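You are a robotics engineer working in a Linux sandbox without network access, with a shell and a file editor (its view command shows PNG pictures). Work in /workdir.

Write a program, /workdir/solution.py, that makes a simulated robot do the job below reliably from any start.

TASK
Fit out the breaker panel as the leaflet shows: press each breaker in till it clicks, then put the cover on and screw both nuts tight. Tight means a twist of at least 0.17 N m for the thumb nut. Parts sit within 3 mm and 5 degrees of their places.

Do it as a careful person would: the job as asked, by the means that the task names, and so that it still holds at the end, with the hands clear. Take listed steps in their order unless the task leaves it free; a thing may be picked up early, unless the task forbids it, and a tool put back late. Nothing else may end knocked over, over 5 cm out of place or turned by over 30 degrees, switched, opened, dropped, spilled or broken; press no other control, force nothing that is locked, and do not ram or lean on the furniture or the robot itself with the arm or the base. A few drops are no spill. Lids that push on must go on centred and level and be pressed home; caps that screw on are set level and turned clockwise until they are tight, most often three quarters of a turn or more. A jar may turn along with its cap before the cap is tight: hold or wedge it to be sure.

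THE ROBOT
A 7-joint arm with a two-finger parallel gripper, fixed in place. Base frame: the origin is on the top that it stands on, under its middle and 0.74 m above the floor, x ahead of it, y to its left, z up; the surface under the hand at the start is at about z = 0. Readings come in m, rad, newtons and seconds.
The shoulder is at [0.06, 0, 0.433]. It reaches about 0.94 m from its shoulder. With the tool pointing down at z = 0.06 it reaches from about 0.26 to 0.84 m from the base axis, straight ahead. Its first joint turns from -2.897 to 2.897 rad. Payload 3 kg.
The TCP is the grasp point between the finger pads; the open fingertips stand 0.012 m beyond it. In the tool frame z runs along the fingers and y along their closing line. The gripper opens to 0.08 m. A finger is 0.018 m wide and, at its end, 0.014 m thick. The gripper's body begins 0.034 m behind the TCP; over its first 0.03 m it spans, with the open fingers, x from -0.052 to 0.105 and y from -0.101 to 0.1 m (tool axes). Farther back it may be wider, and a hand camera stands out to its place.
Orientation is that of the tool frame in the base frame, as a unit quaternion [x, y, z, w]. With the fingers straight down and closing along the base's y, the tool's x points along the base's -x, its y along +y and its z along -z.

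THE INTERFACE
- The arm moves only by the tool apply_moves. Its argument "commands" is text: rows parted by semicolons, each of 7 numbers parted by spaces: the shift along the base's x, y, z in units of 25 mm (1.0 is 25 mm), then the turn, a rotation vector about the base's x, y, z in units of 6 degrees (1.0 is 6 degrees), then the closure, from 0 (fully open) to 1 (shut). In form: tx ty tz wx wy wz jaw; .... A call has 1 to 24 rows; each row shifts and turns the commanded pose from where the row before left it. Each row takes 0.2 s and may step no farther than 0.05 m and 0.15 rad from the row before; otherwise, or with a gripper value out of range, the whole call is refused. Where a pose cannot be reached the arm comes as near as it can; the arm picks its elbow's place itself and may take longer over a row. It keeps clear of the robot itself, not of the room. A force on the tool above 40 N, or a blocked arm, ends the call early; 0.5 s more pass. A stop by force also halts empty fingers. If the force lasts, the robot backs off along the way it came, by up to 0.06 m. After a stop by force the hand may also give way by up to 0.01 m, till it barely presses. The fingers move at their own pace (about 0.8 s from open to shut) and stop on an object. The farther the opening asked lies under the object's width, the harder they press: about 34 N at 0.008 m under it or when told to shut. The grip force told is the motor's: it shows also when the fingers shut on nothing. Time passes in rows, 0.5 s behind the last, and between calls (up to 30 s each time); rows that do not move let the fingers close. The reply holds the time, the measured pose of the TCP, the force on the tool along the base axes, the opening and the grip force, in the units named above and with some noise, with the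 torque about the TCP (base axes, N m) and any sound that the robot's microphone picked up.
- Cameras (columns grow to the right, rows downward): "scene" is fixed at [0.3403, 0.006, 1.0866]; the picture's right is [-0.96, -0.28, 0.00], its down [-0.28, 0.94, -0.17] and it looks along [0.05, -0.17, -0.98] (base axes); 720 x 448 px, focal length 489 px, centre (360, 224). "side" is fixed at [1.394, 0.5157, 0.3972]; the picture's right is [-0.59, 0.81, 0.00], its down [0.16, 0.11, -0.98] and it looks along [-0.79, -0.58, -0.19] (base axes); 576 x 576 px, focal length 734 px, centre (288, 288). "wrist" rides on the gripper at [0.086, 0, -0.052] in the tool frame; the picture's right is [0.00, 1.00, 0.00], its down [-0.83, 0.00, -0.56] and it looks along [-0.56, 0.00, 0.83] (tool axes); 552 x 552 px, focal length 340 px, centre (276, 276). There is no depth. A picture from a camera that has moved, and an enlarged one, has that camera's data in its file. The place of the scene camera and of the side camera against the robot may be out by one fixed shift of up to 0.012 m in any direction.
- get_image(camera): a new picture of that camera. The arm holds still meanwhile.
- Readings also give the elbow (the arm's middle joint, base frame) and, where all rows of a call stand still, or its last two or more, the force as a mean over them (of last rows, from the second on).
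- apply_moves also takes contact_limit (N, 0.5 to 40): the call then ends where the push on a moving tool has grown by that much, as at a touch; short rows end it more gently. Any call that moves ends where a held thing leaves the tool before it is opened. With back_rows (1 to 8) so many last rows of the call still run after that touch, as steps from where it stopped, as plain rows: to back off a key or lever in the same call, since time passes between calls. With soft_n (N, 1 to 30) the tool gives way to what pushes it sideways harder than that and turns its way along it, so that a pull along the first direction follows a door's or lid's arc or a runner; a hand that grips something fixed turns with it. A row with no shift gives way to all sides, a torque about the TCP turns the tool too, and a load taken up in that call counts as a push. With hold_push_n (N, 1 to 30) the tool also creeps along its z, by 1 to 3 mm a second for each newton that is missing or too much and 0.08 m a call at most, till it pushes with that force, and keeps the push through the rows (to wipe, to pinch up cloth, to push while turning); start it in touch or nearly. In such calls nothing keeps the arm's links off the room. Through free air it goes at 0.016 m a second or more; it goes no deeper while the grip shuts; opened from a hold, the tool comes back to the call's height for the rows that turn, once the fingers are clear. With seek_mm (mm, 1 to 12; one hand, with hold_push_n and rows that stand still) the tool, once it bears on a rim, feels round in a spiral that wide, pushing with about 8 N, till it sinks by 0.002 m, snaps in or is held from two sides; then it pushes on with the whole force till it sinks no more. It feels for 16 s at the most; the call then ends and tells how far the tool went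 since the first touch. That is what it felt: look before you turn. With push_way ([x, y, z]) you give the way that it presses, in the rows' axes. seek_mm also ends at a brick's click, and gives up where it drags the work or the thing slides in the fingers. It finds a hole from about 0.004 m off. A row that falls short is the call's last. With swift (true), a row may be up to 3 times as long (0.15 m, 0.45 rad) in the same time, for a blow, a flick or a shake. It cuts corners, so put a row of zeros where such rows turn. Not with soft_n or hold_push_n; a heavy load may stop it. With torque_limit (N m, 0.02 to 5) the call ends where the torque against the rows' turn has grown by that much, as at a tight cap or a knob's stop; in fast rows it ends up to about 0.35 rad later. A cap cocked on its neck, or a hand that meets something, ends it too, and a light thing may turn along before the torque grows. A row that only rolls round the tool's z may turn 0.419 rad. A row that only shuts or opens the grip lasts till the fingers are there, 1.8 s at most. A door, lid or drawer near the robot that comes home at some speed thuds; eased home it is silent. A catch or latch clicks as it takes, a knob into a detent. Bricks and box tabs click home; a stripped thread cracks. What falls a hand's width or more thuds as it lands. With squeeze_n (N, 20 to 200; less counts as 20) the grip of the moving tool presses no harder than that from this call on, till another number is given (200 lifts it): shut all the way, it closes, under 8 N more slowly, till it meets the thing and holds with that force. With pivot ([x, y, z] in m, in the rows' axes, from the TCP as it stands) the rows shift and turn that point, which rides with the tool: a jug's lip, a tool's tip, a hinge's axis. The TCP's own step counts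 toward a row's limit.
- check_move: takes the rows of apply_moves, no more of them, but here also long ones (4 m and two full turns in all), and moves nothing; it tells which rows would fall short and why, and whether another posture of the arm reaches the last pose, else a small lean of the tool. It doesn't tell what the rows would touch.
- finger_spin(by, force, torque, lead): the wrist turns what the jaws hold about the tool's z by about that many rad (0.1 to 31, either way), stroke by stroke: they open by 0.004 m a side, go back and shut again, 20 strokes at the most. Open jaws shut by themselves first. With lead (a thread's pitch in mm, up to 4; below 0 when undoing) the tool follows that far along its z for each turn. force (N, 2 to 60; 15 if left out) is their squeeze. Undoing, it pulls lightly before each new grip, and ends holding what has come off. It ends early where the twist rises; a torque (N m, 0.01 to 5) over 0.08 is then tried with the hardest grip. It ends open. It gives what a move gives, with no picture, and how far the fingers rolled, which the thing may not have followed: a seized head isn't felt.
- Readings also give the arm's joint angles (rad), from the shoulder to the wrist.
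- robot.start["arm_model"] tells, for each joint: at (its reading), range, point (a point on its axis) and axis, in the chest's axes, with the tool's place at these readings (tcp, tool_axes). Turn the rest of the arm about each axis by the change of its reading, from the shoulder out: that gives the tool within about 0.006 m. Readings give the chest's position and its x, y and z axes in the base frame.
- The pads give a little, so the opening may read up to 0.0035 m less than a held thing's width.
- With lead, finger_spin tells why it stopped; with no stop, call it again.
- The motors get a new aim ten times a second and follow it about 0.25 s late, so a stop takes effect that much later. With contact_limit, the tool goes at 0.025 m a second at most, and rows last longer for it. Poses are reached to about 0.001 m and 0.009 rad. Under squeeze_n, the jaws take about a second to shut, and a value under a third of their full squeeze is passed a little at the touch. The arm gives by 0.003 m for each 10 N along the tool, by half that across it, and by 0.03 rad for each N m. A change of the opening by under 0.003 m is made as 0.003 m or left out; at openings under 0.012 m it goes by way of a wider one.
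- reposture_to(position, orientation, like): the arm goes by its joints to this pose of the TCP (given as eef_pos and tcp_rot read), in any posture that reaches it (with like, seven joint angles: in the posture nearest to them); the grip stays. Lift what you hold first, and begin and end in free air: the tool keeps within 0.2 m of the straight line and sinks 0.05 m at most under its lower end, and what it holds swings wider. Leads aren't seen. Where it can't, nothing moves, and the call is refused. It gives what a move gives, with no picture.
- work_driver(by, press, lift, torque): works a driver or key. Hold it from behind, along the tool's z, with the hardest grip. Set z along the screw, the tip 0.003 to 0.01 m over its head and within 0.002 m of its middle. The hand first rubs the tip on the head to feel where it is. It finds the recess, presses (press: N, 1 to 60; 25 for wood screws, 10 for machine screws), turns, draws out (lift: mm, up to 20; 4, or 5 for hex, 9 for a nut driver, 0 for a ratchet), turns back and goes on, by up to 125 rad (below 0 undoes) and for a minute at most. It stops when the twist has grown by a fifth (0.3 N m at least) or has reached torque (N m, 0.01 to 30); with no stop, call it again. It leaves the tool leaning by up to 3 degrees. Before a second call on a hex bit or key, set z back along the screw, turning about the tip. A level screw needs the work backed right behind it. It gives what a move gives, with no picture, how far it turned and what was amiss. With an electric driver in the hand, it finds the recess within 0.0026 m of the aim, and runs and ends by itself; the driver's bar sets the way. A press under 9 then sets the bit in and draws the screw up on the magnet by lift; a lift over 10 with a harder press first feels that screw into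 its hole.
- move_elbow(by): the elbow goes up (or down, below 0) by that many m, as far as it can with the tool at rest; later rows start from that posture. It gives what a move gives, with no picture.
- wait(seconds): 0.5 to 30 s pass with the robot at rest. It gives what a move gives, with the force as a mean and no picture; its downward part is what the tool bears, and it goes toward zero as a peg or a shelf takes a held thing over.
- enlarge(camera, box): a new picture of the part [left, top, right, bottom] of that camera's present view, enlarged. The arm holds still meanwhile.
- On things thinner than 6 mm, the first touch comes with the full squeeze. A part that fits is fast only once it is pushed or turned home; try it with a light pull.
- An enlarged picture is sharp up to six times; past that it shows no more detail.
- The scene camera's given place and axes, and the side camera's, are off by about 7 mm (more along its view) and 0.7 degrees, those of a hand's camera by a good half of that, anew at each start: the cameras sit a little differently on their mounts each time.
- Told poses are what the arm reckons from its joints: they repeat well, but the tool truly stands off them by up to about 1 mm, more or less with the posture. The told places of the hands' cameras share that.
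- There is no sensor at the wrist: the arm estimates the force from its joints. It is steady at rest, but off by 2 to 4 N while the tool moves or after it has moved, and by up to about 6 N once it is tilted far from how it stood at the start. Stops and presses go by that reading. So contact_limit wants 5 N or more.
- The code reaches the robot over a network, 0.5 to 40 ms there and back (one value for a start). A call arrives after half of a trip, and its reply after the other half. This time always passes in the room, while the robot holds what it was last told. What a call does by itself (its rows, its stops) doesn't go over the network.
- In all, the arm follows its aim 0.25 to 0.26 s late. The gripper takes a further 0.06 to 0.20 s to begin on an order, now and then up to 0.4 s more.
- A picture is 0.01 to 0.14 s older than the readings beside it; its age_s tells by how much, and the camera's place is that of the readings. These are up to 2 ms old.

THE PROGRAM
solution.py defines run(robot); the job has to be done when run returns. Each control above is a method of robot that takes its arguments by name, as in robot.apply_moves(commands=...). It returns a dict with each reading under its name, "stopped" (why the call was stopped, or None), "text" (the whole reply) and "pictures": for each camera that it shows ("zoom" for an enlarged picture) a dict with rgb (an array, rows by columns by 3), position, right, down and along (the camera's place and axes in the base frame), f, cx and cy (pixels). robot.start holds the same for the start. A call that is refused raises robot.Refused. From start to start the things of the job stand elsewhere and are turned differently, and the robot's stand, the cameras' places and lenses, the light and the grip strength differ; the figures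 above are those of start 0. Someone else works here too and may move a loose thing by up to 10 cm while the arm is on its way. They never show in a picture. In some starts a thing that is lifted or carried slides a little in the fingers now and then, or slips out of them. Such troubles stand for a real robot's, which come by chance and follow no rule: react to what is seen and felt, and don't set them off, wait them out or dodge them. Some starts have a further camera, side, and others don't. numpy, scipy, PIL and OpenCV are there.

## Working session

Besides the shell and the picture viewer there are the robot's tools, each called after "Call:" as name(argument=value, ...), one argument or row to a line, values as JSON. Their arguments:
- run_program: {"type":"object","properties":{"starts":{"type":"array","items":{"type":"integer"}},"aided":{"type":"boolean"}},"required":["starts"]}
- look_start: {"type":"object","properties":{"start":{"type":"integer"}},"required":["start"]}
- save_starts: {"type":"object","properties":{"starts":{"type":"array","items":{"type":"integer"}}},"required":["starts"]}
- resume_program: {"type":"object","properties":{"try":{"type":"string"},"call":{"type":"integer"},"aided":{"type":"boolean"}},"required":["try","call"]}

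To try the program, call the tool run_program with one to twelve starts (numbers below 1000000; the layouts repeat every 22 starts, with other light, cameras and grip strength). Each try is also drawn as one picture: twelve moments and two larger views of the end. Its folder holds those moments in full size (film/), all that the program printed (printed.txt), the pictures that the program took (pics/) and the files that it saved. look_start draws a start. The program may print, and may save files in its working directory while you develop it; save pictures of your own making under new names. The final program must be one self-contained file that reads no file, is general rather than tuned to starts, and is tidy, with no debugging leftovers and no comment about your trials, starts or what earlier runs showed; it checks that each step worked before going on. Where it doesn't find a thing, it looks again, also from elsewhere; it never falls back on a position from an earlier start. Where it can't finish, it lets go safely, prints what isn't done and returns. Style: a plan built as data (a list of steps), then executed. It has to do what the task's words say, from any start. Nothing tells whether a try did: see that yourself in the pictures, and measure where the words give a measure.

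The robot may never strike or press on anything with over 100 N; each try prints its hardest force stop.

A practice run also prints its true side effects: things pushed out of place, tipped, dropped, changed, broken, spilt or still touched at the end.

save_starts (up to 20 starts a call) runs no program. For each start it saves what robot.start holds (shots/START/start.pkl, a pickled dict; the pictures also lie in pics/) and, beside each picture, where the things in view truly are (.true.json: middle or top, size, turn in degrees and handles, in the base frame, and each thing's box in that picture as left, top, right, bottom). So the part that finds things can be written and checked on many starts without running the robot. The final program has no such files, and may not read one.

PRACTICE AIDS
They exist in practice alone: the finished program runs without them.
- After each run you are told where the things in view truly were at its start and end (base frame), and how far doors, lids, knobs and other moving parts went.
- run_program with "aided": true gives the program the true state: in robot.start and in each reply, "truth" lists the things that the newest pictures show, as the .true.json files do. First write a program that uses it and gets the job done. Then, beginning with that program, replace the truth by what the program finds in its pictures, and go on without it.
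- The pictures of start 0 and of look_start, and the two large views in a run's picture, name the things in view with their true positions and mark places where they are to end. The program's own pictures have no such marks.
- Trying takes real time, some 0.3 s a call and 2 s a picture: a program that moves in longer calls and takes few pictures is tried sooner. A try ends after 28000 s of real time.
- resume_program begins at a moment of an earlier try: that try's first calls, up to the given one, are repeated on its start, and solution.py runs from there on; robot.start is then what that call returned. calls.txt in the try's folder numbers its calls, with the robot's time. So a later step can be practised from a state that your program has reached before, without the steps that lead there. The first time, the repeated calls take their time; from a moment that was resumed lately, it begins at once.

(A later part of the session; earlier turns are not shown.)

```bash
cd /workdir && cat src/a_head.py src/b_shapes.py src/c_vision.py src/d_find.py
```

```text
"""Fit out the breaker panel: press in six breakers, put the cover on, tighten two thumb nuts.

Lengths are metres and poses are 4 x 4 matrices. The wrist camera is calibrated on the panel,
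every part is located by fitting an edge model of it to pictures, and every hand pose is checked
against a box model of the table top and a model of the arm before the arm goes there.
"""
from contextlib import suppress
from copy import copy
from dataclasses import dataclass, replace
from functools import cache, cached_property
from itertools import combinations, product

import cv2
import numpy as np
from scipy.sparse.csgraph import dijkstra
from scipy.spatial import ConvexHull
from scipy.spatial.transform import Rotation

MM = 0.001
DEG = np.pi / 180
X, Y, Z = np.eye(3)


class Trouble(Exception):
    """A step did not work."""


class Lost(Trouble):
    """A part is no longer known to be at the pose that it still has."""

    def __init__(self, part, how):
        super().__init__(f"the {part.kind} part {how}")
        self.part = part


# ---------------------------------------------------------------- poses

def unit(v):
    return np.asarray(v, float) / np.linalg.norm(v)


def frame(position=(0, 0, 0), axes=None):
    pose = np.eye(4)
    pose[:3, 3] = position
    if axes is not None:
        pose[:3, :3] = axes
    return pose


def shift(x=0.0, y=0.0, z=0.0):
    return frame((x, y, z))


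def turn(axis, angle):
    return frame(axes=Rotation.from_rotvec(np.asarray(axis, float) * angle).as_matrix())


def twist(six):
    """The pose made of a shift and a rotation vector."""
    return frame(six[:3], cv2.Rodrigues(np.asarray(six[3:], float))[0])


def flat(x, y, yaw, z=0.0):
    return shift(x, y, z) @ turn(Z, yaw)


def inverse(pose):
    return frame(-pose[:3, :3].T @ pose[:3, 3], pose[:3, :3].T)


def carry(pose, points):
    return np.asarray(points, float) @ pose[:3, :3].T + pose[:3, 3]


def rotation_vector(axes):
    return Rotation.from_matrix(axes).as_rotvec()


def apart(a, b):
    """Distance and angle between two poses."""
    cosine = (np.trace(a[:3, :3].T @ b[:3, :3]) - 1) / 2
    return np.linalg.norm(a[:3, 3] - b[:3, 3]), np.arccos(np.clip(cosine, -1, 1))


def near(a, b, distance, angle):
    off, askew = apart(a, b)
    return off <= distance and askew <= angle


def between(a, b, share):
    swing = rotation_vector(b[:3, :3] @ a[:3, :3].T) * share
    return frame(a[:3, 3] + share * (b[:3, 3] - a[:3, 3]),
                 Rotation.from_rotvec(swing).as_matrix() @ a[:3, :3])


def heading(v):
    return np.arctan2(v[1], v[0])


def levelled(pose, z=0.0):
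    return flat(*pose[:2, 3], heading(pose[:3, 0]), z)


# ---------------------------------------------------------------- the kit (figures in mm)

def box(x0, x1, y0, y1, z0, z1):
    return np.array([[x0, y0, z0], [x1, y1, z1]]) * MM


def corners(solid):
    return np.array(list(product(*np.transpose(solid))))


def line(a, b):
    return [np.array([a, b]) * MM]


def outline(points):
    points = np.array(points) * MM
    return list(np.stack([points, np.roll(points, -1, 0)], 1))


def rectangle(x0, x1, y0, y1, z):
    return outline([(x0, y0, z), (x1, y0, z), (x1, y1, z), (x0, y1, z)])


def ring(centre, radius, u=X, v=Y, sides=12):
    angles = np.arange(sides)[:, None] * 2 * np.pi / sides
    radius *= 1 + (np.pi / sides) ** 2 / 3
    return outline(np.array(centre) + radius * (np.cos(angles) * u + np.sin(angles) * v))


def uprights(xs, ys, z0, z1):
    return [line((x, y, z0), (x, y, z1))[0] for x in xs for y in ys]


@dataclass
class Shape:
    edges: list                                  # what shows in a picture
    solids: list                                 # what hides edges
    hull: list                                   # what the hand keeps clear of
    rounded: int = 0                             # so many of the first edges are not sharp

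    @property
    def middle(self):
        return (np.min(self.hull, (0, 1)) + np.max(self.hull, (0, 1))) / 2


PITCH = 25.4 * MM
TRAY_Z = 13.2 * MM
RIM_Z = 66.3 * MM
STUD_Z = 79.5 * MM
STUDS = {"front": (-80, -61), "back": (50, 61)}
SHOULDER_Z = 52 * MM
BREAKER_HEIGHT = 74 * MM
RIVETS = ((28, 22), (27, 44), (-12, 44), (-28, 20))
PLATE = 2 * MM
COVER_REST = box(-118, 118, -55, 55, -18, 0)
COVER_REST_Z = 18 * MM
HANDLE_Y = -52 * MM
STICKER = (45, 105.2, -68.9, -40.8)
NUT_RADIUS = 12.1 * MM
NUT_HEIGHT = 14 * MM
NUT_GRIP = 15.5 * MM     # the TCP over the foot of a nut that is turned


def panel_shape():
    edges = (rectangle(-119, 119, -78, 78, 66.3) + rectangle(-116, 116, -75, 75, 66.3)
             + rectangle(-119, 119, -78, 78, 0) + rectangle(-100.2, 100.2, 17.8, 32.2, 13.4)
             + rectangle(-39.8, 89.8, -65.9, -57.1, 17) + rectangle(-101.7, 101.7, 45.7, 62.1, 3.6))
    solids = [box(-119, 119, -78, -75, 0, 66.3), box(-119, 119, 75, 78, 0, 66.3),
              box(-119, -116, -78, 78, 0, 66.3), box(116, 119, -78, 78, 0, 66.3),
              box(-119, 119, -78, 78, -5, 3.6), box(-39.8, 89.8, -65.9, -57.1, 0, 17)]
    solids += [box(-108, 108, -43, -38.5, 0, 20), box(-108, 108, 38.5, 43, 0, 20),
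               box(-108, -102, -43, 43, 0, 20), box(102, 108, -43, 43, 0, 20)]
    hull = solids[:4] + [box(-119, 119, -78, 78, 0, 23), box(-141, 141, -12, 12, 0, 2), box(-136, 136, -5, 5, 0, 4.7)]
    for x in (np.arange(8) - 3.5) * PITCH / MM:
        solids.append(box(x - 1.3, x + 1.3, 17, 33, 0, 23))
    for x, y in STUDS.values():
        inner, outer = np.sign(y) * 52, np.sign(y) * 75
        edges += rectangle(x - 11, x + 11, inner, outer, 66.3) + ring((x, y, 79.5), 2)
        fittings = [box(x - 11, x + 11, *sorted((inner, outer)), 64, 66.3),
                    box(x - 2.7, x + 2.7, y - 2.7, y + 2.7, 60, 79.3)]
        solids += fittings
        hull += fittings
    return Shape(edges, solids, hull)


def breaker_shape(poles):
    """Origin under the middle, x across, y towards the bus bar, z towards the toggle."""
    half = poles * 12.7 - 0.45
    toggle = poles * 12.7 - 8.7
    solids = [box(-half, half, -38, 38, 0, 52), box(-half, half, -22, 22, 52, 64.7),
              box(-toggle, toggle, -3, 5, 64.7, 74)]
    side = half - 0.15
    rounded = (rectangle(-side, side, -37.8, 37.8, 51.8) + rectangle(-side, side, -37.8, 37.8, 1.6)
               + uprights((-side, side), (-37.8, 37.8), 3, 52)
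               + rectangle(-side, side, -21.9, 21.9, 64.5) + uprights((-side, side), (-21.9, 21.9), 52, 64))
    sharp = [line((-half, y, 52), (half, y, 52))[0] for y in (-22, 22)]
    for x, (y, z) in product((-half - 0.1, half + 0.1), RIVETS):
        sharp += ring((x, y, z), 2.15, Y, Z)
    return Shape(rounded + sharp, solids, solids, len(rounded))


def cover_shape():
    rounded = (rectangle(-120.9, 120.9, -79.9, 79.9, 1.9) + rectangle(-120.9, 120.9, -79.9, 79.9, 0.1)
               + rectangle(-103, 103, -23.7, 23.7, 1.9) + rectangle(-103, 103, -23.7, 23.7, 0.1)
               + rectangle(-19.6, 19.6, -57.7, -46.3, 23.4) + uprights((-19.6, 19.6), (-57.7, -46.3), 4, 22))
    sharp = rectangle(-101.2, 101.2, 26.6, 39.7, 2) + rectangle(*STICKER, 2)
    for x, y in STUDS.values():
        sharp += ring((x, y, 2), 3.6)
    solids = [box(-121, 121, -80, -23.7, 0, 2), box(-121, 121, 23.7, 80, 0, 2),
              box(-121, -103, -80, 80, 0, 2), box(103, 121, -80, 80, 0, 2), box(-20, 20, -58, -46, 0, 24)]
    return Shape(rounded + sharp, solids, [box(-121, 121, -80, 80, 0, 2), solids[-1]], len(rounded))


def nut_shape():
    edges = ring((0, 0, 14), 11.9, sides=24) + ring((0, 0, 4), 11.9, sides=24) + ring((0, 0, 14), 3.1) + ring((0, 0, 0), 3.1)
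    solids = [box(-x, x, -y, y, 4, 14) for x, y in ((11.7, 3.2), (10.5, 6), (8.6, 8.6), (6, 10.5), (3.2, 11.7))]
    return Shape(edges, solids + [box(-4.8, 4.8, -4.8, 4.8, 0, 4)], [box(-12.5, 12.5, -12.5, 12.5, 0, 14)])


def leaflet_shape():
    """The printed face, x across it and y up it from the middle of its foot."""
    edges = rectangle(-210, 210, 0, 303, 0) + rectangle(-202, 202, 7, 273, 0) + line((-202, 140, 0), (202, 140, 0))
    for x in (-101, 0, 101):
        edges += line((x, 7, 0), (x, 273, 0))
    return Shape(edges, [box(-210, 210, 0, 303, -3, 0)], [box(-214, 214, -4, 307, -150, 4)])


LEAFLET = leaflet_shape()
LEAFLET_LEAN = turn(X, 60 * DEG)
PANEL = panel_shape()
COVER = cover_shape()
NUT = nut_shape()
POLES = {"red": 2, "yellow": 2, "green": 1, "blue": 1}
BREAKERS = {colour: breaker_shape(poles) for colour, poles in POLES.items()}
SHAPES = {**BREAKERS, "cover": COVER, "nut": NUT}
KIT = {"cover": 1, "red": 1, "yellow": 1, "green": 2, "blue": 2, "nut": 2}


# ---------------------------------------------------------------- pictures and edge fitting

def hidden(points, eye, solids):
    """Which points lie behind one of the boxes, seen from the eye."""
    solids = np.asarray(solids) + [[0.3 * MM], [-0.3 * MM]]
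    way = eye - points
    way[np.abs(way) < 1e-9] = 1e-9
    enter, leave = 0.0, 1.0
    for k in range(3):
        low, high = ((solids[:, side, k, None] - points[:, k]) / way[:, k] for side in (0, 1))
        enter, leave = np.maximum(enter, np.minimum(low, high)), np.minimum(leave, np.maximum(low, high))
    return (enter < leave).any(0)


def ramp(value, low, high):
    return np.clip((value - low) / (high - low), 0, 1)


class View:
    """A picture, its camera, and the things that block its sight as (pose, boxes)."""

    def __init__(self, picture, cast=0.0):
        rgb = np.asarray(picture["rgb"], np.float32)
        self.size = np.array(rgb.shape[1::-1])
        self.cast = cast
        self.focal = float(picture["f"])
        self.centre = np.array([picture["cx"], picture["cy"]], float)
        axes = np.array([picture["right"], picture["down"], picture["along"]]).T
        self.told = frame(picture["position"], Rotation.from_matrix(axes).as_matrix())
        self.pose = self.told
        self.blinds = []
        smooth = cv2.GaussianBlur(rgb, (0, 0), 0.7)
        self.tone = np.sqrt(smooth + 8)
        red, green, blue = np.log(smooth + 12).transpose(2, 0, 1)
        # Lightness, red against blue, and green against both: a colour cast only shifts these.
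        self.tint = np.dstack([(red + green + blue) / 3, red - blue, 2 * green - red - blue])

    @property
    def eye(self):
        return self.pose[:3, 3]

    @cached_property
    def colours(self):
        """How much each pixel looks like each kind of part, and like a breaker's grey body."""
        light, warm, green = (self.tint - np.float32(self.cast)).transpose(2, 0, 1)
        gold = ramp(green, 0.17, 0.37) * ramp(warm, 0.5, 0.8)
        bounce = 0.17 * ramp(-light, -4.3, -3.8)      # a face in the shade takes on the table's colour
        return {"red": ramp(-green, 0.3, 0.5), "green": ramp(green, 0.25, 0.45) * ramp(-warm, -0.5, -0.3),
                "blue": ramp(-warm, 0.28, 0.52) * ramp(-green, -0.4, -0.2), "yellow": gold, "nut": gold, "cover": gold,
                "body": ramp(bounce - warm, -0.24, -0.1) * ramp(warm, -0.6, -0.4) * ramp(-np.abs(green), -0.4, -0.25)}

    def within(self, pose):
        """The same view, told in the frame of a pose."""
        moved = copy(self)
        moved.pose = inverse(pose) @ self.pose
        moved.blinds = [(inverse(pose) @ place, solids) for place, solids in self.blinds]
        return moved

    def project(self, points):
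        local = carry(inverse(self.pose), points)
        return self.centre + self.focal * local[..., :2] / np.maximum(local[..., 2:], 1e-4)

    def on_level(self, pixels, z):
        pixels = np.asarray(pixels, float)
        rays = np.concatenate([(pixels - self.centre) / self.focal, np.ones(pixels.shape[:-1] + (1,))], -1)
        rays = rays @ self.pose[:3, :3].T
        return self.eye + rays * (z - self.eye[2]) / np.minimum(rays[..., 2:], -1e-3)

    def scale(self, point):
        """Pixels to the metre at that point."""
        return self.focal / max((point - self.eye) @ self.pose[:3, 2], 0.02)

    def shows(self, points, blinds=(), border=2):
        pixels = self.project(points)
        seen = ((pixels > border) & (pixels < self.size - border)).all(-1)
        for pose, solids in [*self.blinds, *blinds]:
            back = inverse(pose)
            seen &= ~hidden(carry(back, points), carry(back, self.eye), solids)
        return seen

    def read(self, image, pixels, smoothing=cv2.INTER_LINEAR):
        grid = np.clip(np.asarray(pixels) - 0.5, -10, 10000).astype(np.float32)
        grid = grid if grid.ndim == 3 else grid[:, None]
        values = cv2.remap(image, grid[..., 0], grid[..., 1], smoothing, borderMode=cv2.BORDER_REPLICATE)
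        return values if np.ndim(pixels) == 3 else values[:, 0]


def match_edges(view, shape, pose, reach, blinds):
    """Points on the model's visible edges with the picture's edge that lies within reach of each."""
    edges = carry(pose, shape.edges)
    ends = view.project(edges)
    counts = np.clip(np.linalg.norm(ends[:, 1] - ends[:, 0], axis=1) / 4, 1, 70).astype(int)
    which = np.repeat(np.arange(len(edges)), counts)
    share = np.concatenate([(np.arange(n) + 0.5) / n for n in counts])[:, None]
    span = edges[which, 1] - edges[which, 0]
    points = edges[which, 0] + share * span
    seen = view.shows(points, [(pose, shape.solids), *blinds], reach + 2)
    points, span, rounded = points[seen], span[seen], which[seen] < shape.rounded
    if len(points) < 8:
        return None
    pixels = view.project(points)
    along = view.project(points + 1e-3 * span) - pixels
    along /= np.linalg.norm(along, axis=1, keepdims=True) + 1e-12
    across = along[:, ::-1] * [-1, 1]
    steps = np.arange(-reach - 1, reach + 1.01, 0.5)
    track = pixels[:, None] + steps[:, None] * across[:, None]
    profile = sum(view.read(view.tone, track + side * along[:, None], cv2.INTER_CUBIC) for side in (-1.3, 0, 1.3))
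    slope = np.linalg.norm(profile[:, 2:] - profile[:, :-2], axis=2) / 3
    inner, steps = slope[:, 1:-1], steps[2:-2]
    merit = np.sqrt(inner) * np.exp(-(steps / reach) ** 2) * (inner >= slope[:, :-2]) * (inner > slope[:, 2:])
    best, rows = merit.argmax(1), np.arange(len(points))
    before, peak, after = slope[rows, best], slope[rows, best + 1], slope[rows, best + 2]
    aside = steps[best] + np.clip(0.25 * (before - after) / np.minimum(before - 2 * peak + after, -1e-6), -0.5, 0.5)
    weight = ramp(peak, 0.1, 0.45) * (merit.max(1) > 0)
    model, eye = carry(inverse(pose), points), carry(inverse(pose), view.eye)
    # Where a rounded edge is not an outline, its place in the picture depends on the light.
    trust = np.where(rounded & hidden(model + 0.03 * (model - eye), eye, shape.solids), 0.1, 1)
    return model, pixels + aside[:, None] * across, across, weight, trust


def edge_errors(view, pose, matches):
    """Misses in pixels, and how they change as the thing or the camera shifts and turns."""
    model, found, across = matches[:3]
    points = carry(pose, model)
    local = carry(inverse(view.pose), points)
    flat_on = local[:, :2] / local[:, 2:]
    miss = ((view.centre + view.focal * flat_on - found) * across).sum(1)
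    pull = np.column_stack([across, -(across * flat_on).sum(1)]) * view.focal / local[:, 2:]
    in_base = pull @ view.pose[:3, :3].T
    return (miss, np.hstack([in_base, np.cross(points - pose[:3, 3], in_base)]),
            -np.hstack([pull, np.cross(local, pull)]))


def nudged(pose, six):
    """The pose shifted and turned about its own origin, along the base's axes."""
    return frame(pose[:3, 3] + six[:3], twist(six)[:3, :3] @ pose[:3, :3])


def offset(pose, goal):
    """The shift and turn that nudge a pose onto the goal."""
    return np.r_[goal[:3, 3] - pose[:3, 3], rotation_vector(goal[:3, :3] @ pose[:3, :3].T)]


@dataclass
class Fit:
    pose: np.ndarray
    support: float = 0.0     # share of the visible model edges that the picture confirms
    points: int = 0


def leeway(slide, spin, rise=0.3 * MM, tilt=0.2 * DEG):
    return np.array([slide, slide, rise, tilt, tilt, spin])


def fit(views, shape, start, slack, blinds=(), reach=4 * MM, first=None, pivot=None):
    """Move a model onto the edges in the pictures; slack is how far the start may be off, at the pivot if one is given."""
    change, result, lever = np.zeros(6) if first is None else offset(start, first), Fit(start), np.eye(6)
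    if pivot is not None:
        lever[:3, 3:] = np.cross(np.eye(3), pivot - start[:3, 3]).T
    stiffness = lever.T @ np.diag(4 / slack ** 2) @ lever
    for share in (1, 0.7, 0.45, 0.3, 0.2, 0.1, 0):
        pose = nudged(start, change)
        reaches = [np.clip(round(share * reach * v.scale(pose[:3, 3])), 2, 30) for v in views]
        found = [(v, r, match_edges(v, shape, pose, r, blinds)) for v, r in zip(views, reaches)]
        found = [entry for entry in found if entry[2]]
        if not found:
            return Fit(start)
        for _ in range(3):
            normal, pull, hits = stiffness, stiffness @ change, []
            for view, pixels, matches in found:
                miss, by_pose, _ = edge_errors(view, nudged(start, change), matches)
                weight = matches[3] * matches[4] / (1 + (miss / (0.3 * pixels)) ** 2)
                normal = normal + by_pose.T @ (by_pose * weight[:, None])
                pull = pull + by_pose.T @ (weight * miss)
                hits.append(matches[3] * (np.abs(miss) < max(0.9, 0.4 * MM * view.scale(pose[:3, 3]))))
            change = change - np.linalg.solve(normal, pull)
        hits = np.concatenate(hits)
        result = Fit(nudged(start, change), hits.mean(), len(hits))
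    return result


def best_fit(fits):
    return max(fits, key=lambda result: result.support * min(result.points, 100), default=Fit(np.eye(4)))


def search(views, shape, start, slack, blinds=(), hops=(9, 6, 3)):
    """Like fit, with fresh tries round the best one, since edges lie side by side."""
    best = fit(views, shape, start, slack, blinds, hops[0] * MM)
    for hop in np.array(hops) * MM:
        ways = [way * side for way in best.pose[:3, :3].T for side in (-1, 1) if np.abs(way) @ slack[:3] > hop / 2]
        if best.support < 0.9:
            best = best_fit([best, *(fit(views, shape, start, slack, blinds, 0.7 * hop, shift(*hop * way) @ best.pose)
                                     for way in ways)])
    return best


def calibrate(views, panel):
    """The wrist camera's place on its mount and the panel's pose, from views of the panel; and how many agree."""
    stiffness = 4 / np.r_[leeway(0.05, 0.2, 1.5 * MM, 0.2 * DEG), [6 * MM] * 2, 12 * MM, [0.6 * DEG] * 3,
                          np.tile([0.1 * MM] * 3 + [0.02 * DEG] * 3, len(views))] ** 2
    state, fits = np.zeros(len(stiffness)), [Fit(panel)] * len(views)
    matches = [None] * len(views)
    for _ in range(2):
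        for k, view in enumerate(views):
            view.pose = view.told @ twist(state[6:12])
            if fits[k].support < 0.82:
                again = search([view], PANEL, nudged(panel, state[:6]), leeway(0.03, 0.1, 0.012, 1 * DEG))
                if again.support > fits[k].support and again.points > 150:
                    fits[k], matches[k] = again, match_edges(view, PANEL, again.pose, 2, ())
        good = [k for k, each in enumerate(fits) if each.support > max(0.6, 0.87 * best_fit(fits).support)]
        for spread in (30, 10, 3, 1, 0.5, 0.5, 0.5):
            normal, pull = np.diag(stiffness), stiffness * state
            for k in good:
                own = slice(12 + 6 * k, 18 + 6 * k)
                views[k].pose = views[k].told @ twist(state[6:12] + state[own])
                miss, by_pose, by_camera = edge_errors(views[k], nudged(panel, state[:6]), matches[k])
                slopes = np.zeros((len(miss), len(state)))
                slopes[:, :6], slopes[:, 6:12], slopes[:, own] = by_pose, by_camera, by_camera
                weight = matches[k][3] / (1 + (miss / spread) ** 2)
                normal += slopes.T @ (slopes * weight[:, None])
                pull += slopes.T @ (weight * miss)
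            state -= np.linalg.solve(normal, pull)
    for view in views:
        view.pose = view.told @ twist(state[6:12])
    return twist(state[6:12]), nudged(panel, state[:6]), len(good)


# ---------------------------------------------------------------- finding things

LIGHT, WARM, GREEN = range(3)


def likely_places(view, z, centre, size, merit, count):
    """The best poses on a level for a pattern; merit(patch) scores it from the mean tints of rectangles."""
    step = 4 * MM
    ticks = np.arange(-size / 2, size / 2, step)
    grid = np.dstack([*np.meshgrid(ticks, ticks), np.zeros((len(ticks),) * 2)])
    found = []
    for yaw in np.arange(0, 360, 4) * DEG:
        level = flat(centre[0], centre[1], yaw, z)
        pixels = view.project(carry(level, grid))
        plan = view.read(view.tint, pixels)

        def patch(x0, x1, y0, y1):
            mean = cv2.blur(plan, (int((x1 - x0) * MM / step) | 1, int((y1 - y0) * MM / step) | 1))
            return np.roll(mean, (-round((y0 + y1) / 2 * MM / step), -round((x0 + x1) / 2 * MM / step)), (0, 1))

        score = np.where(((pixels > 0) & (pixels < view.size)).all(-1), merit(patch), -9)
        for _ in range(2):
            row, column = np.unravel_index(score.argmax(), score.shape)
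            found.append((score[row, column], level @ shift(ticks[column], ticks[row], -z)))
            score[max(row - 10, 0):row + 10, max(column - 10, 0):column + 10] = -9
    places = []
    for _, pose in sorted(found, key=lambda entry: -entry[0]):
        if len(places) < count and not any(near(pose, other, 15 * MM, 15 * DEG) for other in places):
            places.append(pose)
    return places


def panel_merit(patch):
    """A copper strip on a dark tray."""
    scores = []
    for x0, x1 in ((-98, -32), (-32, 32), (32, 98)):
        strip, tray, rail = patch(x0, x1, 20, 30), patch(x0, x1, -16, 12), patch(x0, x1, 37, 43)
        scores.append(np.minimum(strip[..., WARM] - np.maximum(tray[..., WARM], rail[..., WARM]), 0.6)
                      + 0.3 * np.clip(strip[..., LIGHT] - tray[..., LIGHT], -1, 0.5)
                      + 0.3 * np.clip(patch(x0, x1, -70, -46)[..., LIGHT] - tray[..., LIGHT], -1, 0.3))
    ends = np.maximum(patch(-118, -106, 20, 30)[..., WARM], patch(106, 118, 20, 30)[..., WARM])
    return np.mean(scores, 0) + 0.5 * np.min(scores, 0) + 0.3 * np.minimum(patch(-98, 98, 20, 30)[..., WARM] - ends, 0.5)


def cover_merit(patch):
    """A grey plate with a yellow sticker, a black handle and a white strip."""
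    plate = (patch(-110, -30, -72, -32) + patch(-110, 110, 46, 74)) / 2
    sticker, handle, strip = patch(50, 100, -65, -45), patch(-16, 16, -57, -47), patch(-98, 98, 29, 37)
    return (np.minimum(sticker[..., GREEN] - plate[..., GREEN], 0.7)
            + 0.5 * np.minimum(sticker[..., WARM] - plate[..., WARM], 1)
            + np.minimum(plate[..., LIGHT] - handle[..., LIGHT], 0.5)
            + 1.5 * np.minimum(strip[..., LIGHT] - plate[..., LIGHT], 0.3)
            - np.abs(strip[..., WARM] - plate[..., WARM]) / 2)


def find_panel(view):
    centre = view.on_level(view.centre, 0)
    places = likely_places(view, TRAY_Z, centre, 1.5, panel_merit, 5)
    return best_fit(fit([view], PANEL, place @ shift(x), leeway(0.03, 0.1, 8 * MM, 0.7 * DEG), reach=7 * MM)
                    for place in places for x in (-8 * MM, 0, 8 * MM))


def find_cover(view, around, blinds):
    places = likely_places(view, COVER_REST_Z + PLATE, around, 0.9, cover_merit, 4)
    slack = leeway(0.03, 0.1, 3 * MM, 1 * DEG)
    rough = best_fit(fit([view], COVER, place @ shift(z=COVER_REST_Z), slack, blinds, 8 * MM) for place in places)
    return search([view], COVER, rough.pose, slack, blinds, (14, 7, 3)) if rough.support > 0.4 else rough


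def find_leaflet(views, panel):
    """The leaflet behind the panel, by its eight dark drawings on light paper."""
    middles = np.array([(x, y, 0) for x in (-152, -51, 51, 152) for y in (58, 196)]) * MM
    drawings = middles[:, None] + np.array([(-22, 0, 0), (0, 0, 0), (22, 0, 0), (0, -14, 0), (0, 14, 0)]) * MM
    paper = middles[:, None] + np.array([(-25, -44, 0), (20, -44, 0), (-20, 45, 0), (-46, -30, 0), (46, 30, 0)]) * MM
    poses = np.array([panel @ flat(x, y, yaw) @ LEAFLET_LEAN for x, y, yaw in product(
        np.arange(-0.24, 0.24, 0.012), np.arange(0.09, 0.3, 0.008), np.arange(-24, 25, 3) * DEG)])
    spots = np.einsum("nij,kj->nki", poses[:, :3, :3], np.r_[paper, drawings].reshape(-1, 3)) + poses[:, None, :3, 3]
    score = np.zeros(len(poses))
    for view in views:
        pixels = view.project(spots)
        light = view.read(cv2.GaussianBlur(view.tint[..., LIGHT], (0, 0), 2), pixels).reshape(len(poses), 2, 8, -1).mean(3)
        inside = ((pixels > 0) & (pixels < view.size)).reshape(len(poses), 2, 8, -1).all((1, 3))
        score += (np.clip(light[:, 0] - light[:, 1], -0.4, 0.4) * inside).sum(1)
    slack, blinds = leeway(0.03, 0.1, 3 * MM), [(panel, PANEL.solids[:5])]
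    rough = best_fit(fit(views, LEAFLET, poses[k], slack, blinds, 8 * MM) for k in np.argsort(-score)[:6])
    rough = search(views, LEAFLET, rough.pose, slack, blinds, (14, 7))
    return best_fit(search(views, LEAFLET, rough.pose @ shift(x), slack, blinds, (7,)) for x in (-0.101, 0, 0.101))
```

```bash
cd /workdir && cat src/e_arm.py src/f_hand.py src/g_grips.py
```

```text
# ---------------------------------------------------------------- clearances and the arm's geometry

FAR = 40 * MM            # clearances are not told apart beyond this
FULL_GAP = 80 * MM
TIP = 12 * MM            # the fingertips beyond the TCP
CAMERA = shift(0.0864, 0, -0.052) @ turn(Y, -34.22 * DEG) @ turn(Z, np.pi / 2)
DOWN = turn(Y, np.pi)    # fingers straight down, the camera on the base's -x side
PALM = [box(-21, 21, -102, 102, -70, -35), box(-25, 25, -104, 106, -135, -70), box(-46, 46, -46, 46, -170, -100),
        box(-45, 45, -92, 0, -150, -105), box(-53, -29, -18, 18, -84, -45), box(74, 108, -16, 16, -86, -48),
        box(25, 80, -10, 10, -102, -72)]
FIXTURES = [box(-1500, 1500, -1500, 1500, -100, 0), box(-1500, 1500, -1500, 1500, 930, 1000),     # table, cameras
            box(-210, 152, -122, 236, 0, 103), box(-100, 138, -100, 100, 100, 245),                # pedestal, foot
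            box(-15, 135, -75, 75, 245, 500), box(-205, -125, 155, 235, 100, 1000)]                # column, pole


def fingers(gap, widest=None):
    """The two fingers at this gap, or all that they sweep between it and the widest."""
    inner, outer = gap / MM / 2, (widest or gap) / MM / 2
    return [box(-half, half, *sorted((side * (inner + near_side), side * (outer + far_side))), z0, z1)
            for side in (-1, 1) for half, near_side, far_side, z0, z1 in
            ((9, 0, 14.5, -7, 9), (6.5, 0, 14.5, 9, TIP / MM), (10.5, 8, 26, -35, -7))]


def spread(solids):
    """Boxes as poses of their middles and half sizes."""
    solids = np.asarray(solids)
    poses = np.tile(np.eye(4), (len(solids), 1, 1))
    poses[:, :3, 3] = solids.mean(1)
    return poses, (solids[:, 1] - solids[:, 0]) / 2


class Obstacles:
    """Boxes in the room, given as (pose, boxes)."""

    def __init__(self, things):
        self.poses = np.concatenate([pose @ spread(solids)[0] for pose, solids in things])
        self.half = np.concatenate([spread(solids)[1] for _, solids in things])

    def distances(self, points):
        local = np.einsum("nki,kij->nkj", points[:, None] - self.poses[:, :3, 3], self.poses[:, :3, :3])
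        return np.linalg.norm(np.maximum(np.abs(local) - self.half, 0), axis=2)

    def clearance(self, poses, solids, grip=np.eye(4)):
        """For each pose, how far at least the boxes that ride on it stay from the obstacles."""
        poses = np.reshape(poses, (-1, 4, 4))
        if len(poses) > 400:
            return np.concatenate([self.clearance(poses[k:k + 400], solids, grip) for k in range(0, len(poses), 400)])
        own, half = spread(solids)
        riding = (poses[:, None] @ (grip @ own)).reshape(-1, 4, 4)
        half = np.tile(half, (len(poses), 1))
        mine, theirs = np.nonzero(self.distances(riding[:, :3, 3]) < np.linalg.norm(half, axis=1)[:, None] + FAR)
        a, b, back = half[mine], self.half[theirs], riding[mine, :3, :3].transpose(0, 2, 1)
        axes = back @ self.poses[theirs, :3, :3]
        gone = np.einsum("nij,nj->ni", back, self.poses[theirs, :3, 3] - riding[mine, :3, 3])
        size = np.abs(axes)
        gaps = [np.abs(gone) - a - np.einsum("nij,nj->ni", size, b),
                np.abs(np.einsum("nij,ni->nj", axes, gone)) - b - np.einsum("nij,ni->nj", size, a)]
        for i, j, k in ((0, 1, 2), (1, 2, 0), (2, 0, 1)):
            reach = (a[:, [j]] * size[:, k] + a[:, [k]] * size[:, j]
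                     + np.roll(b, -1, 1) * np.roll(size[:, i], -2, 1) + np.roll(b, -2, 1) * np.roll(size[:, i], -1, 1))
            gap = np.abs(gone[:, [k]] * axes[:, j] - gone[:, [j]] * axes[:, k]) - reach
            length = np.sqrt(np.maximum(1 - axes[:, i] ** 2, 1e-9))
            gaps.append(np.where(length > 0.01, gap / length, -1))
        result = np.full(len(poses), FAR)
        np.minimum.at(result, mine // len(own), np.hstack(gaps).max(1))
        return result


class Arm:
    """Forward and inverse kinematics, for many postures at a time."""

    def __init__(self, start):
        model = start["arm_model"]
        chest = frame(start["chest position"], np.transpose(start["chest axes"]))
        self.rest = np.array(model["at"])
        self.low, self.high = np.transpose(model["range"]) + [[0.1], [-0.1]]
        self.low[3] = 0.62      # short of the outstretched elbow
        self.points = carry(chest, model["point"])
        self.axes = np.array([unit(chest[:3, :3] @ axis) for axis in model["axis"]])
        self.tool = chest @ frame(model["tcp"], Rotation.from_matrix(np.transpose(model["tool_axes"])).as_matrix())
        elbow, wrist, flange = self.points[[3, 4, 6]]
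        hinge, forearm, side, spindle = self.axes[3:]
        head = flange + (wrist - flange) @ spindle * spindle
        balls = [(3, elbow + k * hinge, 0.07) for k in (-0.05, 0.05)]
        balls += [(4, wrist - k * forearm, 0.065) for k in (0.36, 0.29, 0.22)]
        balls += [(4, wrist - k * forearm + 0.07 * side, 0.058) for k in (0.15, 0.08, 0)]
        balls += [(5, wrist, 0.06), (5, (wrist + head) / 2, 0.058)]
        balls += [(5, head + k * spindle, 0.052) for k in (-0.04, 0.03)]
        self.ball_links, self.ball_centres, self.ball_radii = map(np.array, zip(*balls))

    def links(self, joints):
        changes = np.reshape(joints, (-1, 7)) - self.rest
        turns = Rotation.from_rotvec((changes[..., None] * self.axes).reshape(-1, 3)).as_matrix().reshape(-1, 7, 3, 3)
        links = np.tile(np.eye(4), (len(changes), 7, 1, 1))
        links[..., :3, :3] = turns
        links[..., :3, 3] = self.points - np.einsum("nkij,kj->nki", turns, self.points)
        for k in range(1, 7):
            links[:, k] = links[:, k - 1] @ links[:, k]
        return links

    def tools(self, joints):
        return self.links(joints)[:, 6] @ self.tool

    def clearance(self, joints, obstacles):
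        links = self.links(joints)[:, self.ball_links]
        centres = np.einsum("nkij,kj->nki", links[..., :3, :3], self.ball_centres) + links[..., :3, 3]
        gaps = obstacles.distances(centres.reshape(-1, 3)).min(1).reshape(len(links), -1) - self.ball_radii
        return gaps.min(1)

    def spare_reach(self, tools):
        """How much farther the wrist could be from the shoulder, at these poses of the tool."""
        shoulder, elbow, wrist = self.points[[1, 3, 4]]
        lever = carry(inverse(self.tool), wrist)
        x, y, z = np.einsum("nji,nj->in", tools[:, :3, :3], shoulder - tools[:, :3, 3])
        needed = np.hypot(np.hypot(x, y) - np.hypot(*lever[:2]), z - lever[2])
        return np.linalg.norm(elbow - shoulder) + np.linalg.norm(wrist - elbow) - needed

    def strain(self, joints):
        """How awkward postures are: near a stop, or with the elbow swung out."""
        room = np.minimum(joints - self.low, self.high - joints)
        return (np.maximum(1 - room / 0.35, 0) ** 2).sum(-1) + 0.6 * joints[..., 2] ** 2

    def solve(self, goals, seeds, steps=60, relax=1.0):
        """Postures for the goals, and whether each is reached; relax draws them to easy ones."""
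        joints = np.array(seeds, float).reshape(-1, 7)
        goals = np.reshape(goals, (-1, 4, 4))
        for step in range(steps + 1):
            links = self.links(joints)
            tools = links[:, 6] @ self.tool
            swing = rotation_vector(goals[:, :3, :3] @ tools[:, :3, :3].transpose(0, 2, 1))
            error = np.hstack([goals[:, :3, 3] - tools[:, :3, 3], 0.25 * swing])
            if step == steps:
                return joints, np.linalg.norm(error, axis=1) < 0.5 * MM
            axes = np.einsum("nkij,kj->nki", links[..., :3, :3], self.axes)
            points = np.einsum("nkij,kj->nki", links[..., :3, :3], self.points) + links[..., :3, 3]
            slopes = np.dstack([np.cross(axes, tools[:, None, :3, 3] - points), 0.25 * axes])
            wish = 0.3 * (np.maximum(self.low + 0.35 - joints, 0) - np.maximum(joints - self.high + 0.35, 0))
            wish[:, 2] -= 0.1 * joints[:, 2]
            wish *= relax * (step < steps - 12)
            free = np.ones_like(joints)
            for _ in range(2):
                moving = slopes * free[..., None]
                rest = error - np.einsum("nki,nk->ni", moving, wish)
                square = moving.transpose(0, 2, 1) @ moving + 1e-4 * np.eye(6)
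                change = free * wish + (moving @ np.linalg.solve(square, rest[..., None]))[..., 0]
                free *= ~((joints <= self.low) & (change < 0) | (joints >= self.high) & (change > 0))
            change /= np.maximum(np.abs(change).max(1, keepdims=True) / 0.35, 1)
            joints = np.clip(joints + change, self.low, self.high)

    def postures(self, goals, obstacles, room=15 * MM, onward=()):
        """The easiest clear posture for each goal and its strain, which is infinite where there is none.

        Each of the onward lists holds poses that must lie a small move of the joints away.
        """
        goals = np.reshape(goals, (-1, 4, 4))
        seeds = np.array([(-0.2 * roll, 0.3, 0, 2.2, roll, bend, spin) for spin in (-2.3, 0.7)
                          for roll, bend in ((0, 0.4), (-1.4, 0.9), (1.4, 0.9), (-2.6, 0.3), (2.6, 0.3))])
        count, seeds = len(seeds), np.tile(seeds, (len(goals), 1, 1))
        wrists = goals[:, :3, 3] - 0.2 * goals[:, :3, 2] - self.points[0]
        seeds[..., 0] += np.arctan2(wrists[:, 1], wrists[:, 0])[:, None]
        joints, reached = self.solve(np.repeat(goals, count, 0), seeds, 50)
        strain = np.where(reached & (self.clearance(joints, obstacles) > room), self.strain(joints), np.inf)
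        for poses in onward:
            some = np.flatnonzero(np.isfinite(strain))
            if len(some):
                ends, reached = self.solve(np.asarray(poses)[some // count], joints[some], 14, 0)
                change = np.abs(ends - joints[some]).max(1)
                reached &= (change < 0.8) & (self.clearance(ends, obstacles) > room)
                strain[some] += np.where(reached, 3 * np.maximum(change - 0.3, 0), np.inf)
        strain = strain.reshape(-1, count)
        return joints.reshape(-1, count, 7)[np.arange(len(goals)), strain.argmin(1)], strain.min(1)


# ---------------------------------------------------------------- moving and looking

HOVER = 75 * MM          # this far back from a grip, the wrist camera looks right at it
ROOM = 25 * MM           # kept round the arm on its longer ways
LOAD_ROOM = 12 * MM      # and round what it carries
BRINK = 0.18             # a part that falls farther inside the table's edge than this stays on the table
GIVE = 0.33 * MM         # of the arm for each newton


@dataclass
class Load:
    part: object
    pose: np.ndarray     # in the tool's frame
    taken: object        # the hold by which it was picked up


class Hand:
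    """The robot's controls in terms of poses."""

    def __init__(self, robot):
        self.robot = robot
        self.arm = Arm(robot.start)
        self.random = np.random.default_rng(0)
        self.mount = np.eye(4)      # the wrist camera's true place against its told one
        self.cast = np.zeros(3)     # and the tint that it gives to grey
        self.closure = 0.0
        self.load = None
        self.clicks = 0
        self.note(robot.start)
        told = View(robot.start["pictures"]["wrist"]).told @ inverse(CAMERA)
        self.bias = shift(*self.pose[:3, 3] - told[:3, 3])      # between the camera's told place and the tool's

    def note(self, reply):
        self.reply = reply
        self.pose = frame(reply["eef_pos"], Rotation.from_quat(reply["tcp_rot"]).as_matrix())
        self.joints = np.array(reply["joint angles"], float)
        self.gap = float(reply["finger_gap"])
        self.force = np.array(reply["ft_force"], float)
        sounds = reply.get("text", "").partition("heard:")[2].partition("\n")[0]
        self.clicks += "snap" in sounds or "click" in sounds
        return reply.get("stopped")

    def check(self, reply):
        """Note a reply and make sure that the load is still held; tells why the call was stopped, if it was."""
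        stopped = self.note(reply)
        if self.load and stopped:
            self.note(self.robot.wait(seconds=0.6))
        if self.load and ("left the tool" in (stopped or "") or self.gap < self.load.taken.grip.width - 6 * MM):
            load, self.load = self.load, None
            load.part.pose = self.pose @ load.pose
            raise Lost(load.part, "has fallen")
        return stopped

    def send(self, steps, **options):
        """Run rows, each a shift and a rotation vector; tells why they were stopped, if they were."""
        rows = [" ".join(f"{value:.4f}" for value in (*step[:3] / (25 * MM), *step[3:] / (6 * DEG), self.closure))
                for step in steps]
        for first in range(0, len(rows), 24):
            stopped = self.check(self.robot.apply_moves(commands="; ".join(rows[first:first + 24]), **options))
            if stopped:
                return stopped
        return None

    def move(self, goal, stride=15 * MM, **options):
        """Go straight to the goal."""
        way = offset(self.pose, goal)
        count = int(max(np.linalg.norm(way[:3]) / stride, np.linalg.norm(way[3:]) / 0.08)) + 1
        return self.send([way / count] * count + [np.zeros(6)], **options)

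    def lower(self, goal, stride):
        """Go to the goal or till something is touched; tells how high over the goal the tool then is."""
        for _ in range(3):
            before = self.pose
            if not self.move(goal, stride, contact_limit=6) or near(self.pose, before, 2 * MM, 1) or near(self.pose, goal, 4 * MM, 1):
                break
        return self.pose[2, 3] - goal[2, 3]

    def ease(self):
        """Rise by as much as the arm has given under its push."""
        self.send([np.r_[max(self.force[2], 0) * GIVE * Z, 0, 0, 0], np.zeros(6)])

    def open(self, gap=FULL_GAP):
        self.closure = float(np.clip(1 - gap / FULL_GAP, 0, 1))
        self.load = None
        self.send([np.zeros(6)] * 3)

    def shut(self, squeeze=200):
        self.closure = 1.0
        self.send([np.zeros(6)] * 4, squeeze_n=squeeze)

    def clearance(self, joints, obstacles):
        tools = self.arm.tools(joints)
        room = np.minimum(self.arm.clearance(joints, obstacles), obstacles.clearance(tools, PALM + fingers(self.gap)))
        if self.load:
            room = np.minimum(room, obstacles.clearance(tools, self.load.part.shape.hull, self.load.pose) * ROOM / LOAD_ROOM)
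        return room

    def waypoints(self, ends, obstacles):
        """Clear postures that may lie on a way between two, which come first."""
        tools, blend = self.arm.tools(ends), np.linspace(*ends, 7)[1:6]
        inward = -np.c_[tools[:, :2, 3], np.zeros(2)]
        raised = [self.arm.solve([shift(*(rise * Z + pull * way)) @ tool for tool, way in zip(tools, inward)], ends, 20, 0)[0]
                  for rise, pull in ((0.04, 0), (0.1, 0), (0.1, 0.1), (0.2, 0.1), (0.3, -0.2), (0.02, 0), (0.065, 0))]
        shares = self.random.random((40, 1))
        scattered = [a + shares * (b - a) + self.random.normal(0, 0.2, (40, 7)) * self.random.random((40, 1)) * 2
                     for a, b in raised[1:4:2]]
        straight = [between(*tools, share) for share in np.arange(1, 6) / 6]
        series = [shift(z=rise) @ straight for rise in (0, 0.015, 0.04)]
        for rise, places in product((0.01, 0.04), (straight, tools[[1] * 5])):
            series.append([frame(place[:3, 3] + rise * Z, tool[:3, :3]) for place, tool in zip(places, self.arm.tools(blend))])
        direct = [self.arm.solve(goals, blend, 20, 0)[0] for goals in series]
        nodes = np.clip(np.concatenate(raised + direct + scattered), self.arm.low, self.arm.high)
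        return np.concatenate([ends, nodes[self.clearance(nodes, obstacles) > min(ROOM, self.clearance(ends, obstacles).min())]])

    def route(self, goal, obstacles, depth):
        """Postures from here to the goal posture, with clear ways between them; none if these waypoints give no way."""
        ends = np.array([self.joints, goal])
        tools, tight, nodes = self.arm.tools(ends), self.clearance(ends, obstacles), self.waypoints(ends, obstacles)
        lengths = 0.2 + np.linalg.norm((nodes[:, None] - nodes) * [1, 1.5, 1, 1, 0.5, 0.5, 0.3], axis=2)
        if self.load:      # is carried low and well inside the table, as it may fall
            track = np.array([self.arm.tools(way)[:, :3, 3].reshape(*lengths.shape, 3)
                              for way in np.linspace(nodes[:, None], nodes[None], 5)])
            lengths += 8 * np.linalg.norm(np.diff(track, axis=0), axis=3).sum(0)
            lengths *= 1 + (12 * np.maximum(track[..., 2] - 0.1, 0) + 30 * np.maximum(BRINK - depth(track), 0)).mean(0)
        clear = {}

        def passable(a, b):
            if (a, b) not in clear:
                way = np.linspace(nodes[a], nodes[b], int(np.abs(nodes[b] - nodes[a]).max() / 0.03) + 2)
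                gone = np.linalg.norm(self.arm.tools(way)[:, None, :3, 3] - tools[:, :3, 3], axis=2)
                needed = np.minimum(ROOM, (tight - 2 * MM + 0.08 * gone).min(1))
                clear[a, b] = (self.clearance(way, obstacles) > needed).all()
            lengths[a, b] *= clear[a, b]
            return clear[a, b]

        for _ in range(400):
            before, path = dijkstra(lengths, indices=0, return_predecessors=True)[1], [1]
            while path[0] > 0:
                path.insert(0, before[path[0]])
            if path[0] < 0:
                break
            if all(passable(a, b) for a, b in zip(path, path[1:])):
                return list(nodes[path])
        return []

    def reposture(self, joints, halvings=4):
        """Go to a posture that is not far off, in smaller steps where the arm declines that."""
        tool = self.arm.tools(joints)[0]
        try:
            stopped = self.check(self.robot.reposture_to(position=tool[:3, 3].tolist(), like=joints.tolist(),
                                                         orientation=Rotation.from_matrix(tool[:3, :3]).as_quat().tolist()))
        except self.robot.Refused as refusal:
            dbg('Refused', halvings, self.joints, joints) if halvings < 3 else None
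            if not halvings:
                raise Trouble(f"the arm declines its way: {refusal}") from None
            self.reposture((self.joints + joints) / 2, halvings - 1)
            return self.reposture(joints, halvings - 1)
        if stopped:
            raise Trouble(f"the arm was stopped on its way: {stopped}")

    def travel(self, goal, obstacles, depth=None):
        """Go to a posture round the obstacles; with a load slowly, and minding its depth inside the table's edges."""
        path = next(filter(None, (self.route(goal, obstacles, depth) for _ in range(4))), None)
        if not path:
            raise Trouble("no clear way for the arm")
        for a, b in zip(path, path[1:]):
            count = (np.abs(b - a) / [0.5, 0.5, 0.5, 0.5, 1, 1, 1.5]).max()
            if self.load:
                track = self.arm.tools(np.linspace(a, b, 9))[:, :3, 3]
                count = max(count, np.linalg.norm(np.diff(track, axis=0), axis=1).sum() / (35 * MM))
            for joints in np.linspace(a, b, int(count) + 2)[1:]:
                self.reposture(joints)

    def view(self, picture):
        """A picture from the wrist, which also tells the tool's pose more finely than the readings do."""
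        view = View(picture, self.cast)
        view.told = self.bias @ view.told
        view.pose = view.told @ self.mount
        self.pose = view.told @ inverse(CAMERA)
        view.blinds = [(self.pose, [solid + [[-1.5 * MM], [1.5 * MM]] for solid in fingers(self.gap)])]
        return view

    def look(self):
        return self.view(self.robot.get_image(camera="wrist")["pictures"]["wrist"])

    def zoom(self, wide, point, size):
        """An enlargement of the wide view, of a square of this size round a point."""
        half = np.clip(size / 2 * wide.scale(point), wide.size[0] / 12, wide.size.min() / 2)
        middle = np.clip(wide.project(point), half, wide.size - half)
        square = [int(round(value)) for value in (*(middle - half), *(middle + half))]
        return self.view(self.robot.enlarge(camera="wrist", box=square)["pictures"]["zoom"])


# ---------------------------------------------------------------- grips

@dataclass
class Grip:
    pose: np.ndarray     # of the tool, in the part's frame
    width: float
    cost: float = 0.0
    play: float = 14 * MM

    @property
    def opening(self):
        return min(self.width + self.play, FULL_GAP)

    @property
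    def hand(self):
        return PALM + fingers(self.width, self.opening)


def pinches(shape, solid, axis, middle, step, turns=10, penalty=0.0, room=1.4 * MM):
    """Grips on the two faces of a box across one axis, with the pads well on them and the hand clear of the part."""
    others = [k for k in range(3) if k != axis]
    centre, width = solid.mean(0), solid[1, axis] - solid[0, axis]
    ticks = [centre[k] + step * np.arange(-n, n + 1) for k in others
             for n in [int(((solid[1, k] - solid[0, k]) / 2 + 3 * MM) / step)]]
    places = np.tile(centre, (len(ticks[0]) * len(ticks[1]), 1))
    places[:, others] = list(product(*ticks))
    closing, first = np.eye(3)[axis], np.eye(3)[others[0]]
    axes = [np.array([np.cross(side * closing, along), side * closing, along]).T for side in (-1, 1)
            for along in (turn(closing, angle * DEG)[:3, :3] @ first for angle in range(0, 360, turns))]
    poses = np.array([frame(place, each) for place in places for each in axes])
    pad = np.array([(x, 0, z) for x in np.linspace(-7.5, 7.5, 6) for z in np.linspace(-6, 10, 6)]) * MM
    spots = np.einsum("nij,kj->nki", poses[:, :3, :3], pad) + poses[:, None, :3, 3]
    share = ((spots > solid[0]) & (spots < solid[1])).all(2).mean(1)
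    lever = np.linalg.norm((poses[:, :3, 3] - middle)[:, others], axis=1)
    cost = penalty + 1.5 * (1 - share) + 15 * lever
    keep = np.flatnonzero(share >= 0.4)
    hand = PALM + fingers(width + 2 * room + 0.2 * MM, Grip(np.eye(4), width).opening)
    keep = keep[Obstacles([(np.eye(4), shape.hull)]).clearance(poses[keep], hand) > room]
    return [Grip(poses[k], width, cost[k]) for k in keep]


@cache
def grips(kind, fine=False):
    """All ways to hold a loose part of this kind; a breaker's lie closer together if fine is set."""
    if kind == "nut":
        ways = [(yaw, lean, back) for yaw in range(0, 360, 10) for lean in range(-30, 31, 5) for back in (5.5, 7.5, 10, 12)]
        ways += [(yaw, side * lean, back) for yaw in range(0, 360, 15) for lean in range(40, 181, 10) for side in (-1, 1)
                 for back in (5.5, 7.5, 9.5)]
        return [Grip(shift(z=9 * MM) @ turn(Z, yaw * DEG) @ turn(Y, lean * DEG) @ shift(z=back * MM) @ DOWN, 2 * NUT_RADIUS,
                     min(lean ** 2 / 600, 2) + 0.1 * (back - 5.5) + 0.5 * (back > 11)) for yaw, lean, back in ways]
    if kind == "cover":
        handle, middle = COVER.solids[-1], np.array([0, HANDLE_Y, 0.012])
        return [grip for axis in (0, 1) for grip in pinches(COVER, handle, axis, middle, 2.5 * MM, 10, 1 - axis, 3 * MM)]
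    shape, middle = BREAKERS[kind], np.array([0, 0, 0.03])
    half = shape.solids[0][1, 0] / MM
    turns = 5 if fine else 15
    found = pinches(shape, box(-half, half, -22, 22, 52, 65), 1, middle, 2.5 * MM, min(turns, 10))
    found += pinches(shape, box(-half, half, -38, 38, 3, 51), 1, middle, 6 * MM, turns, 1.5)
    found += pinches(shape, box(-half, half, -38, 38, 3, 52), 0, middle, 10 * MM, 15, 0.3)
    for y0, y1, top in ((-36, -22, 52), (22, 36, 52), (-22, -3, 65), (5, 22, 65)):
        found += pinches(shape, box(-half, half, y0, y1, 0, top), 2, middle, 4 * MM, turns, 0.3)
    return found
```

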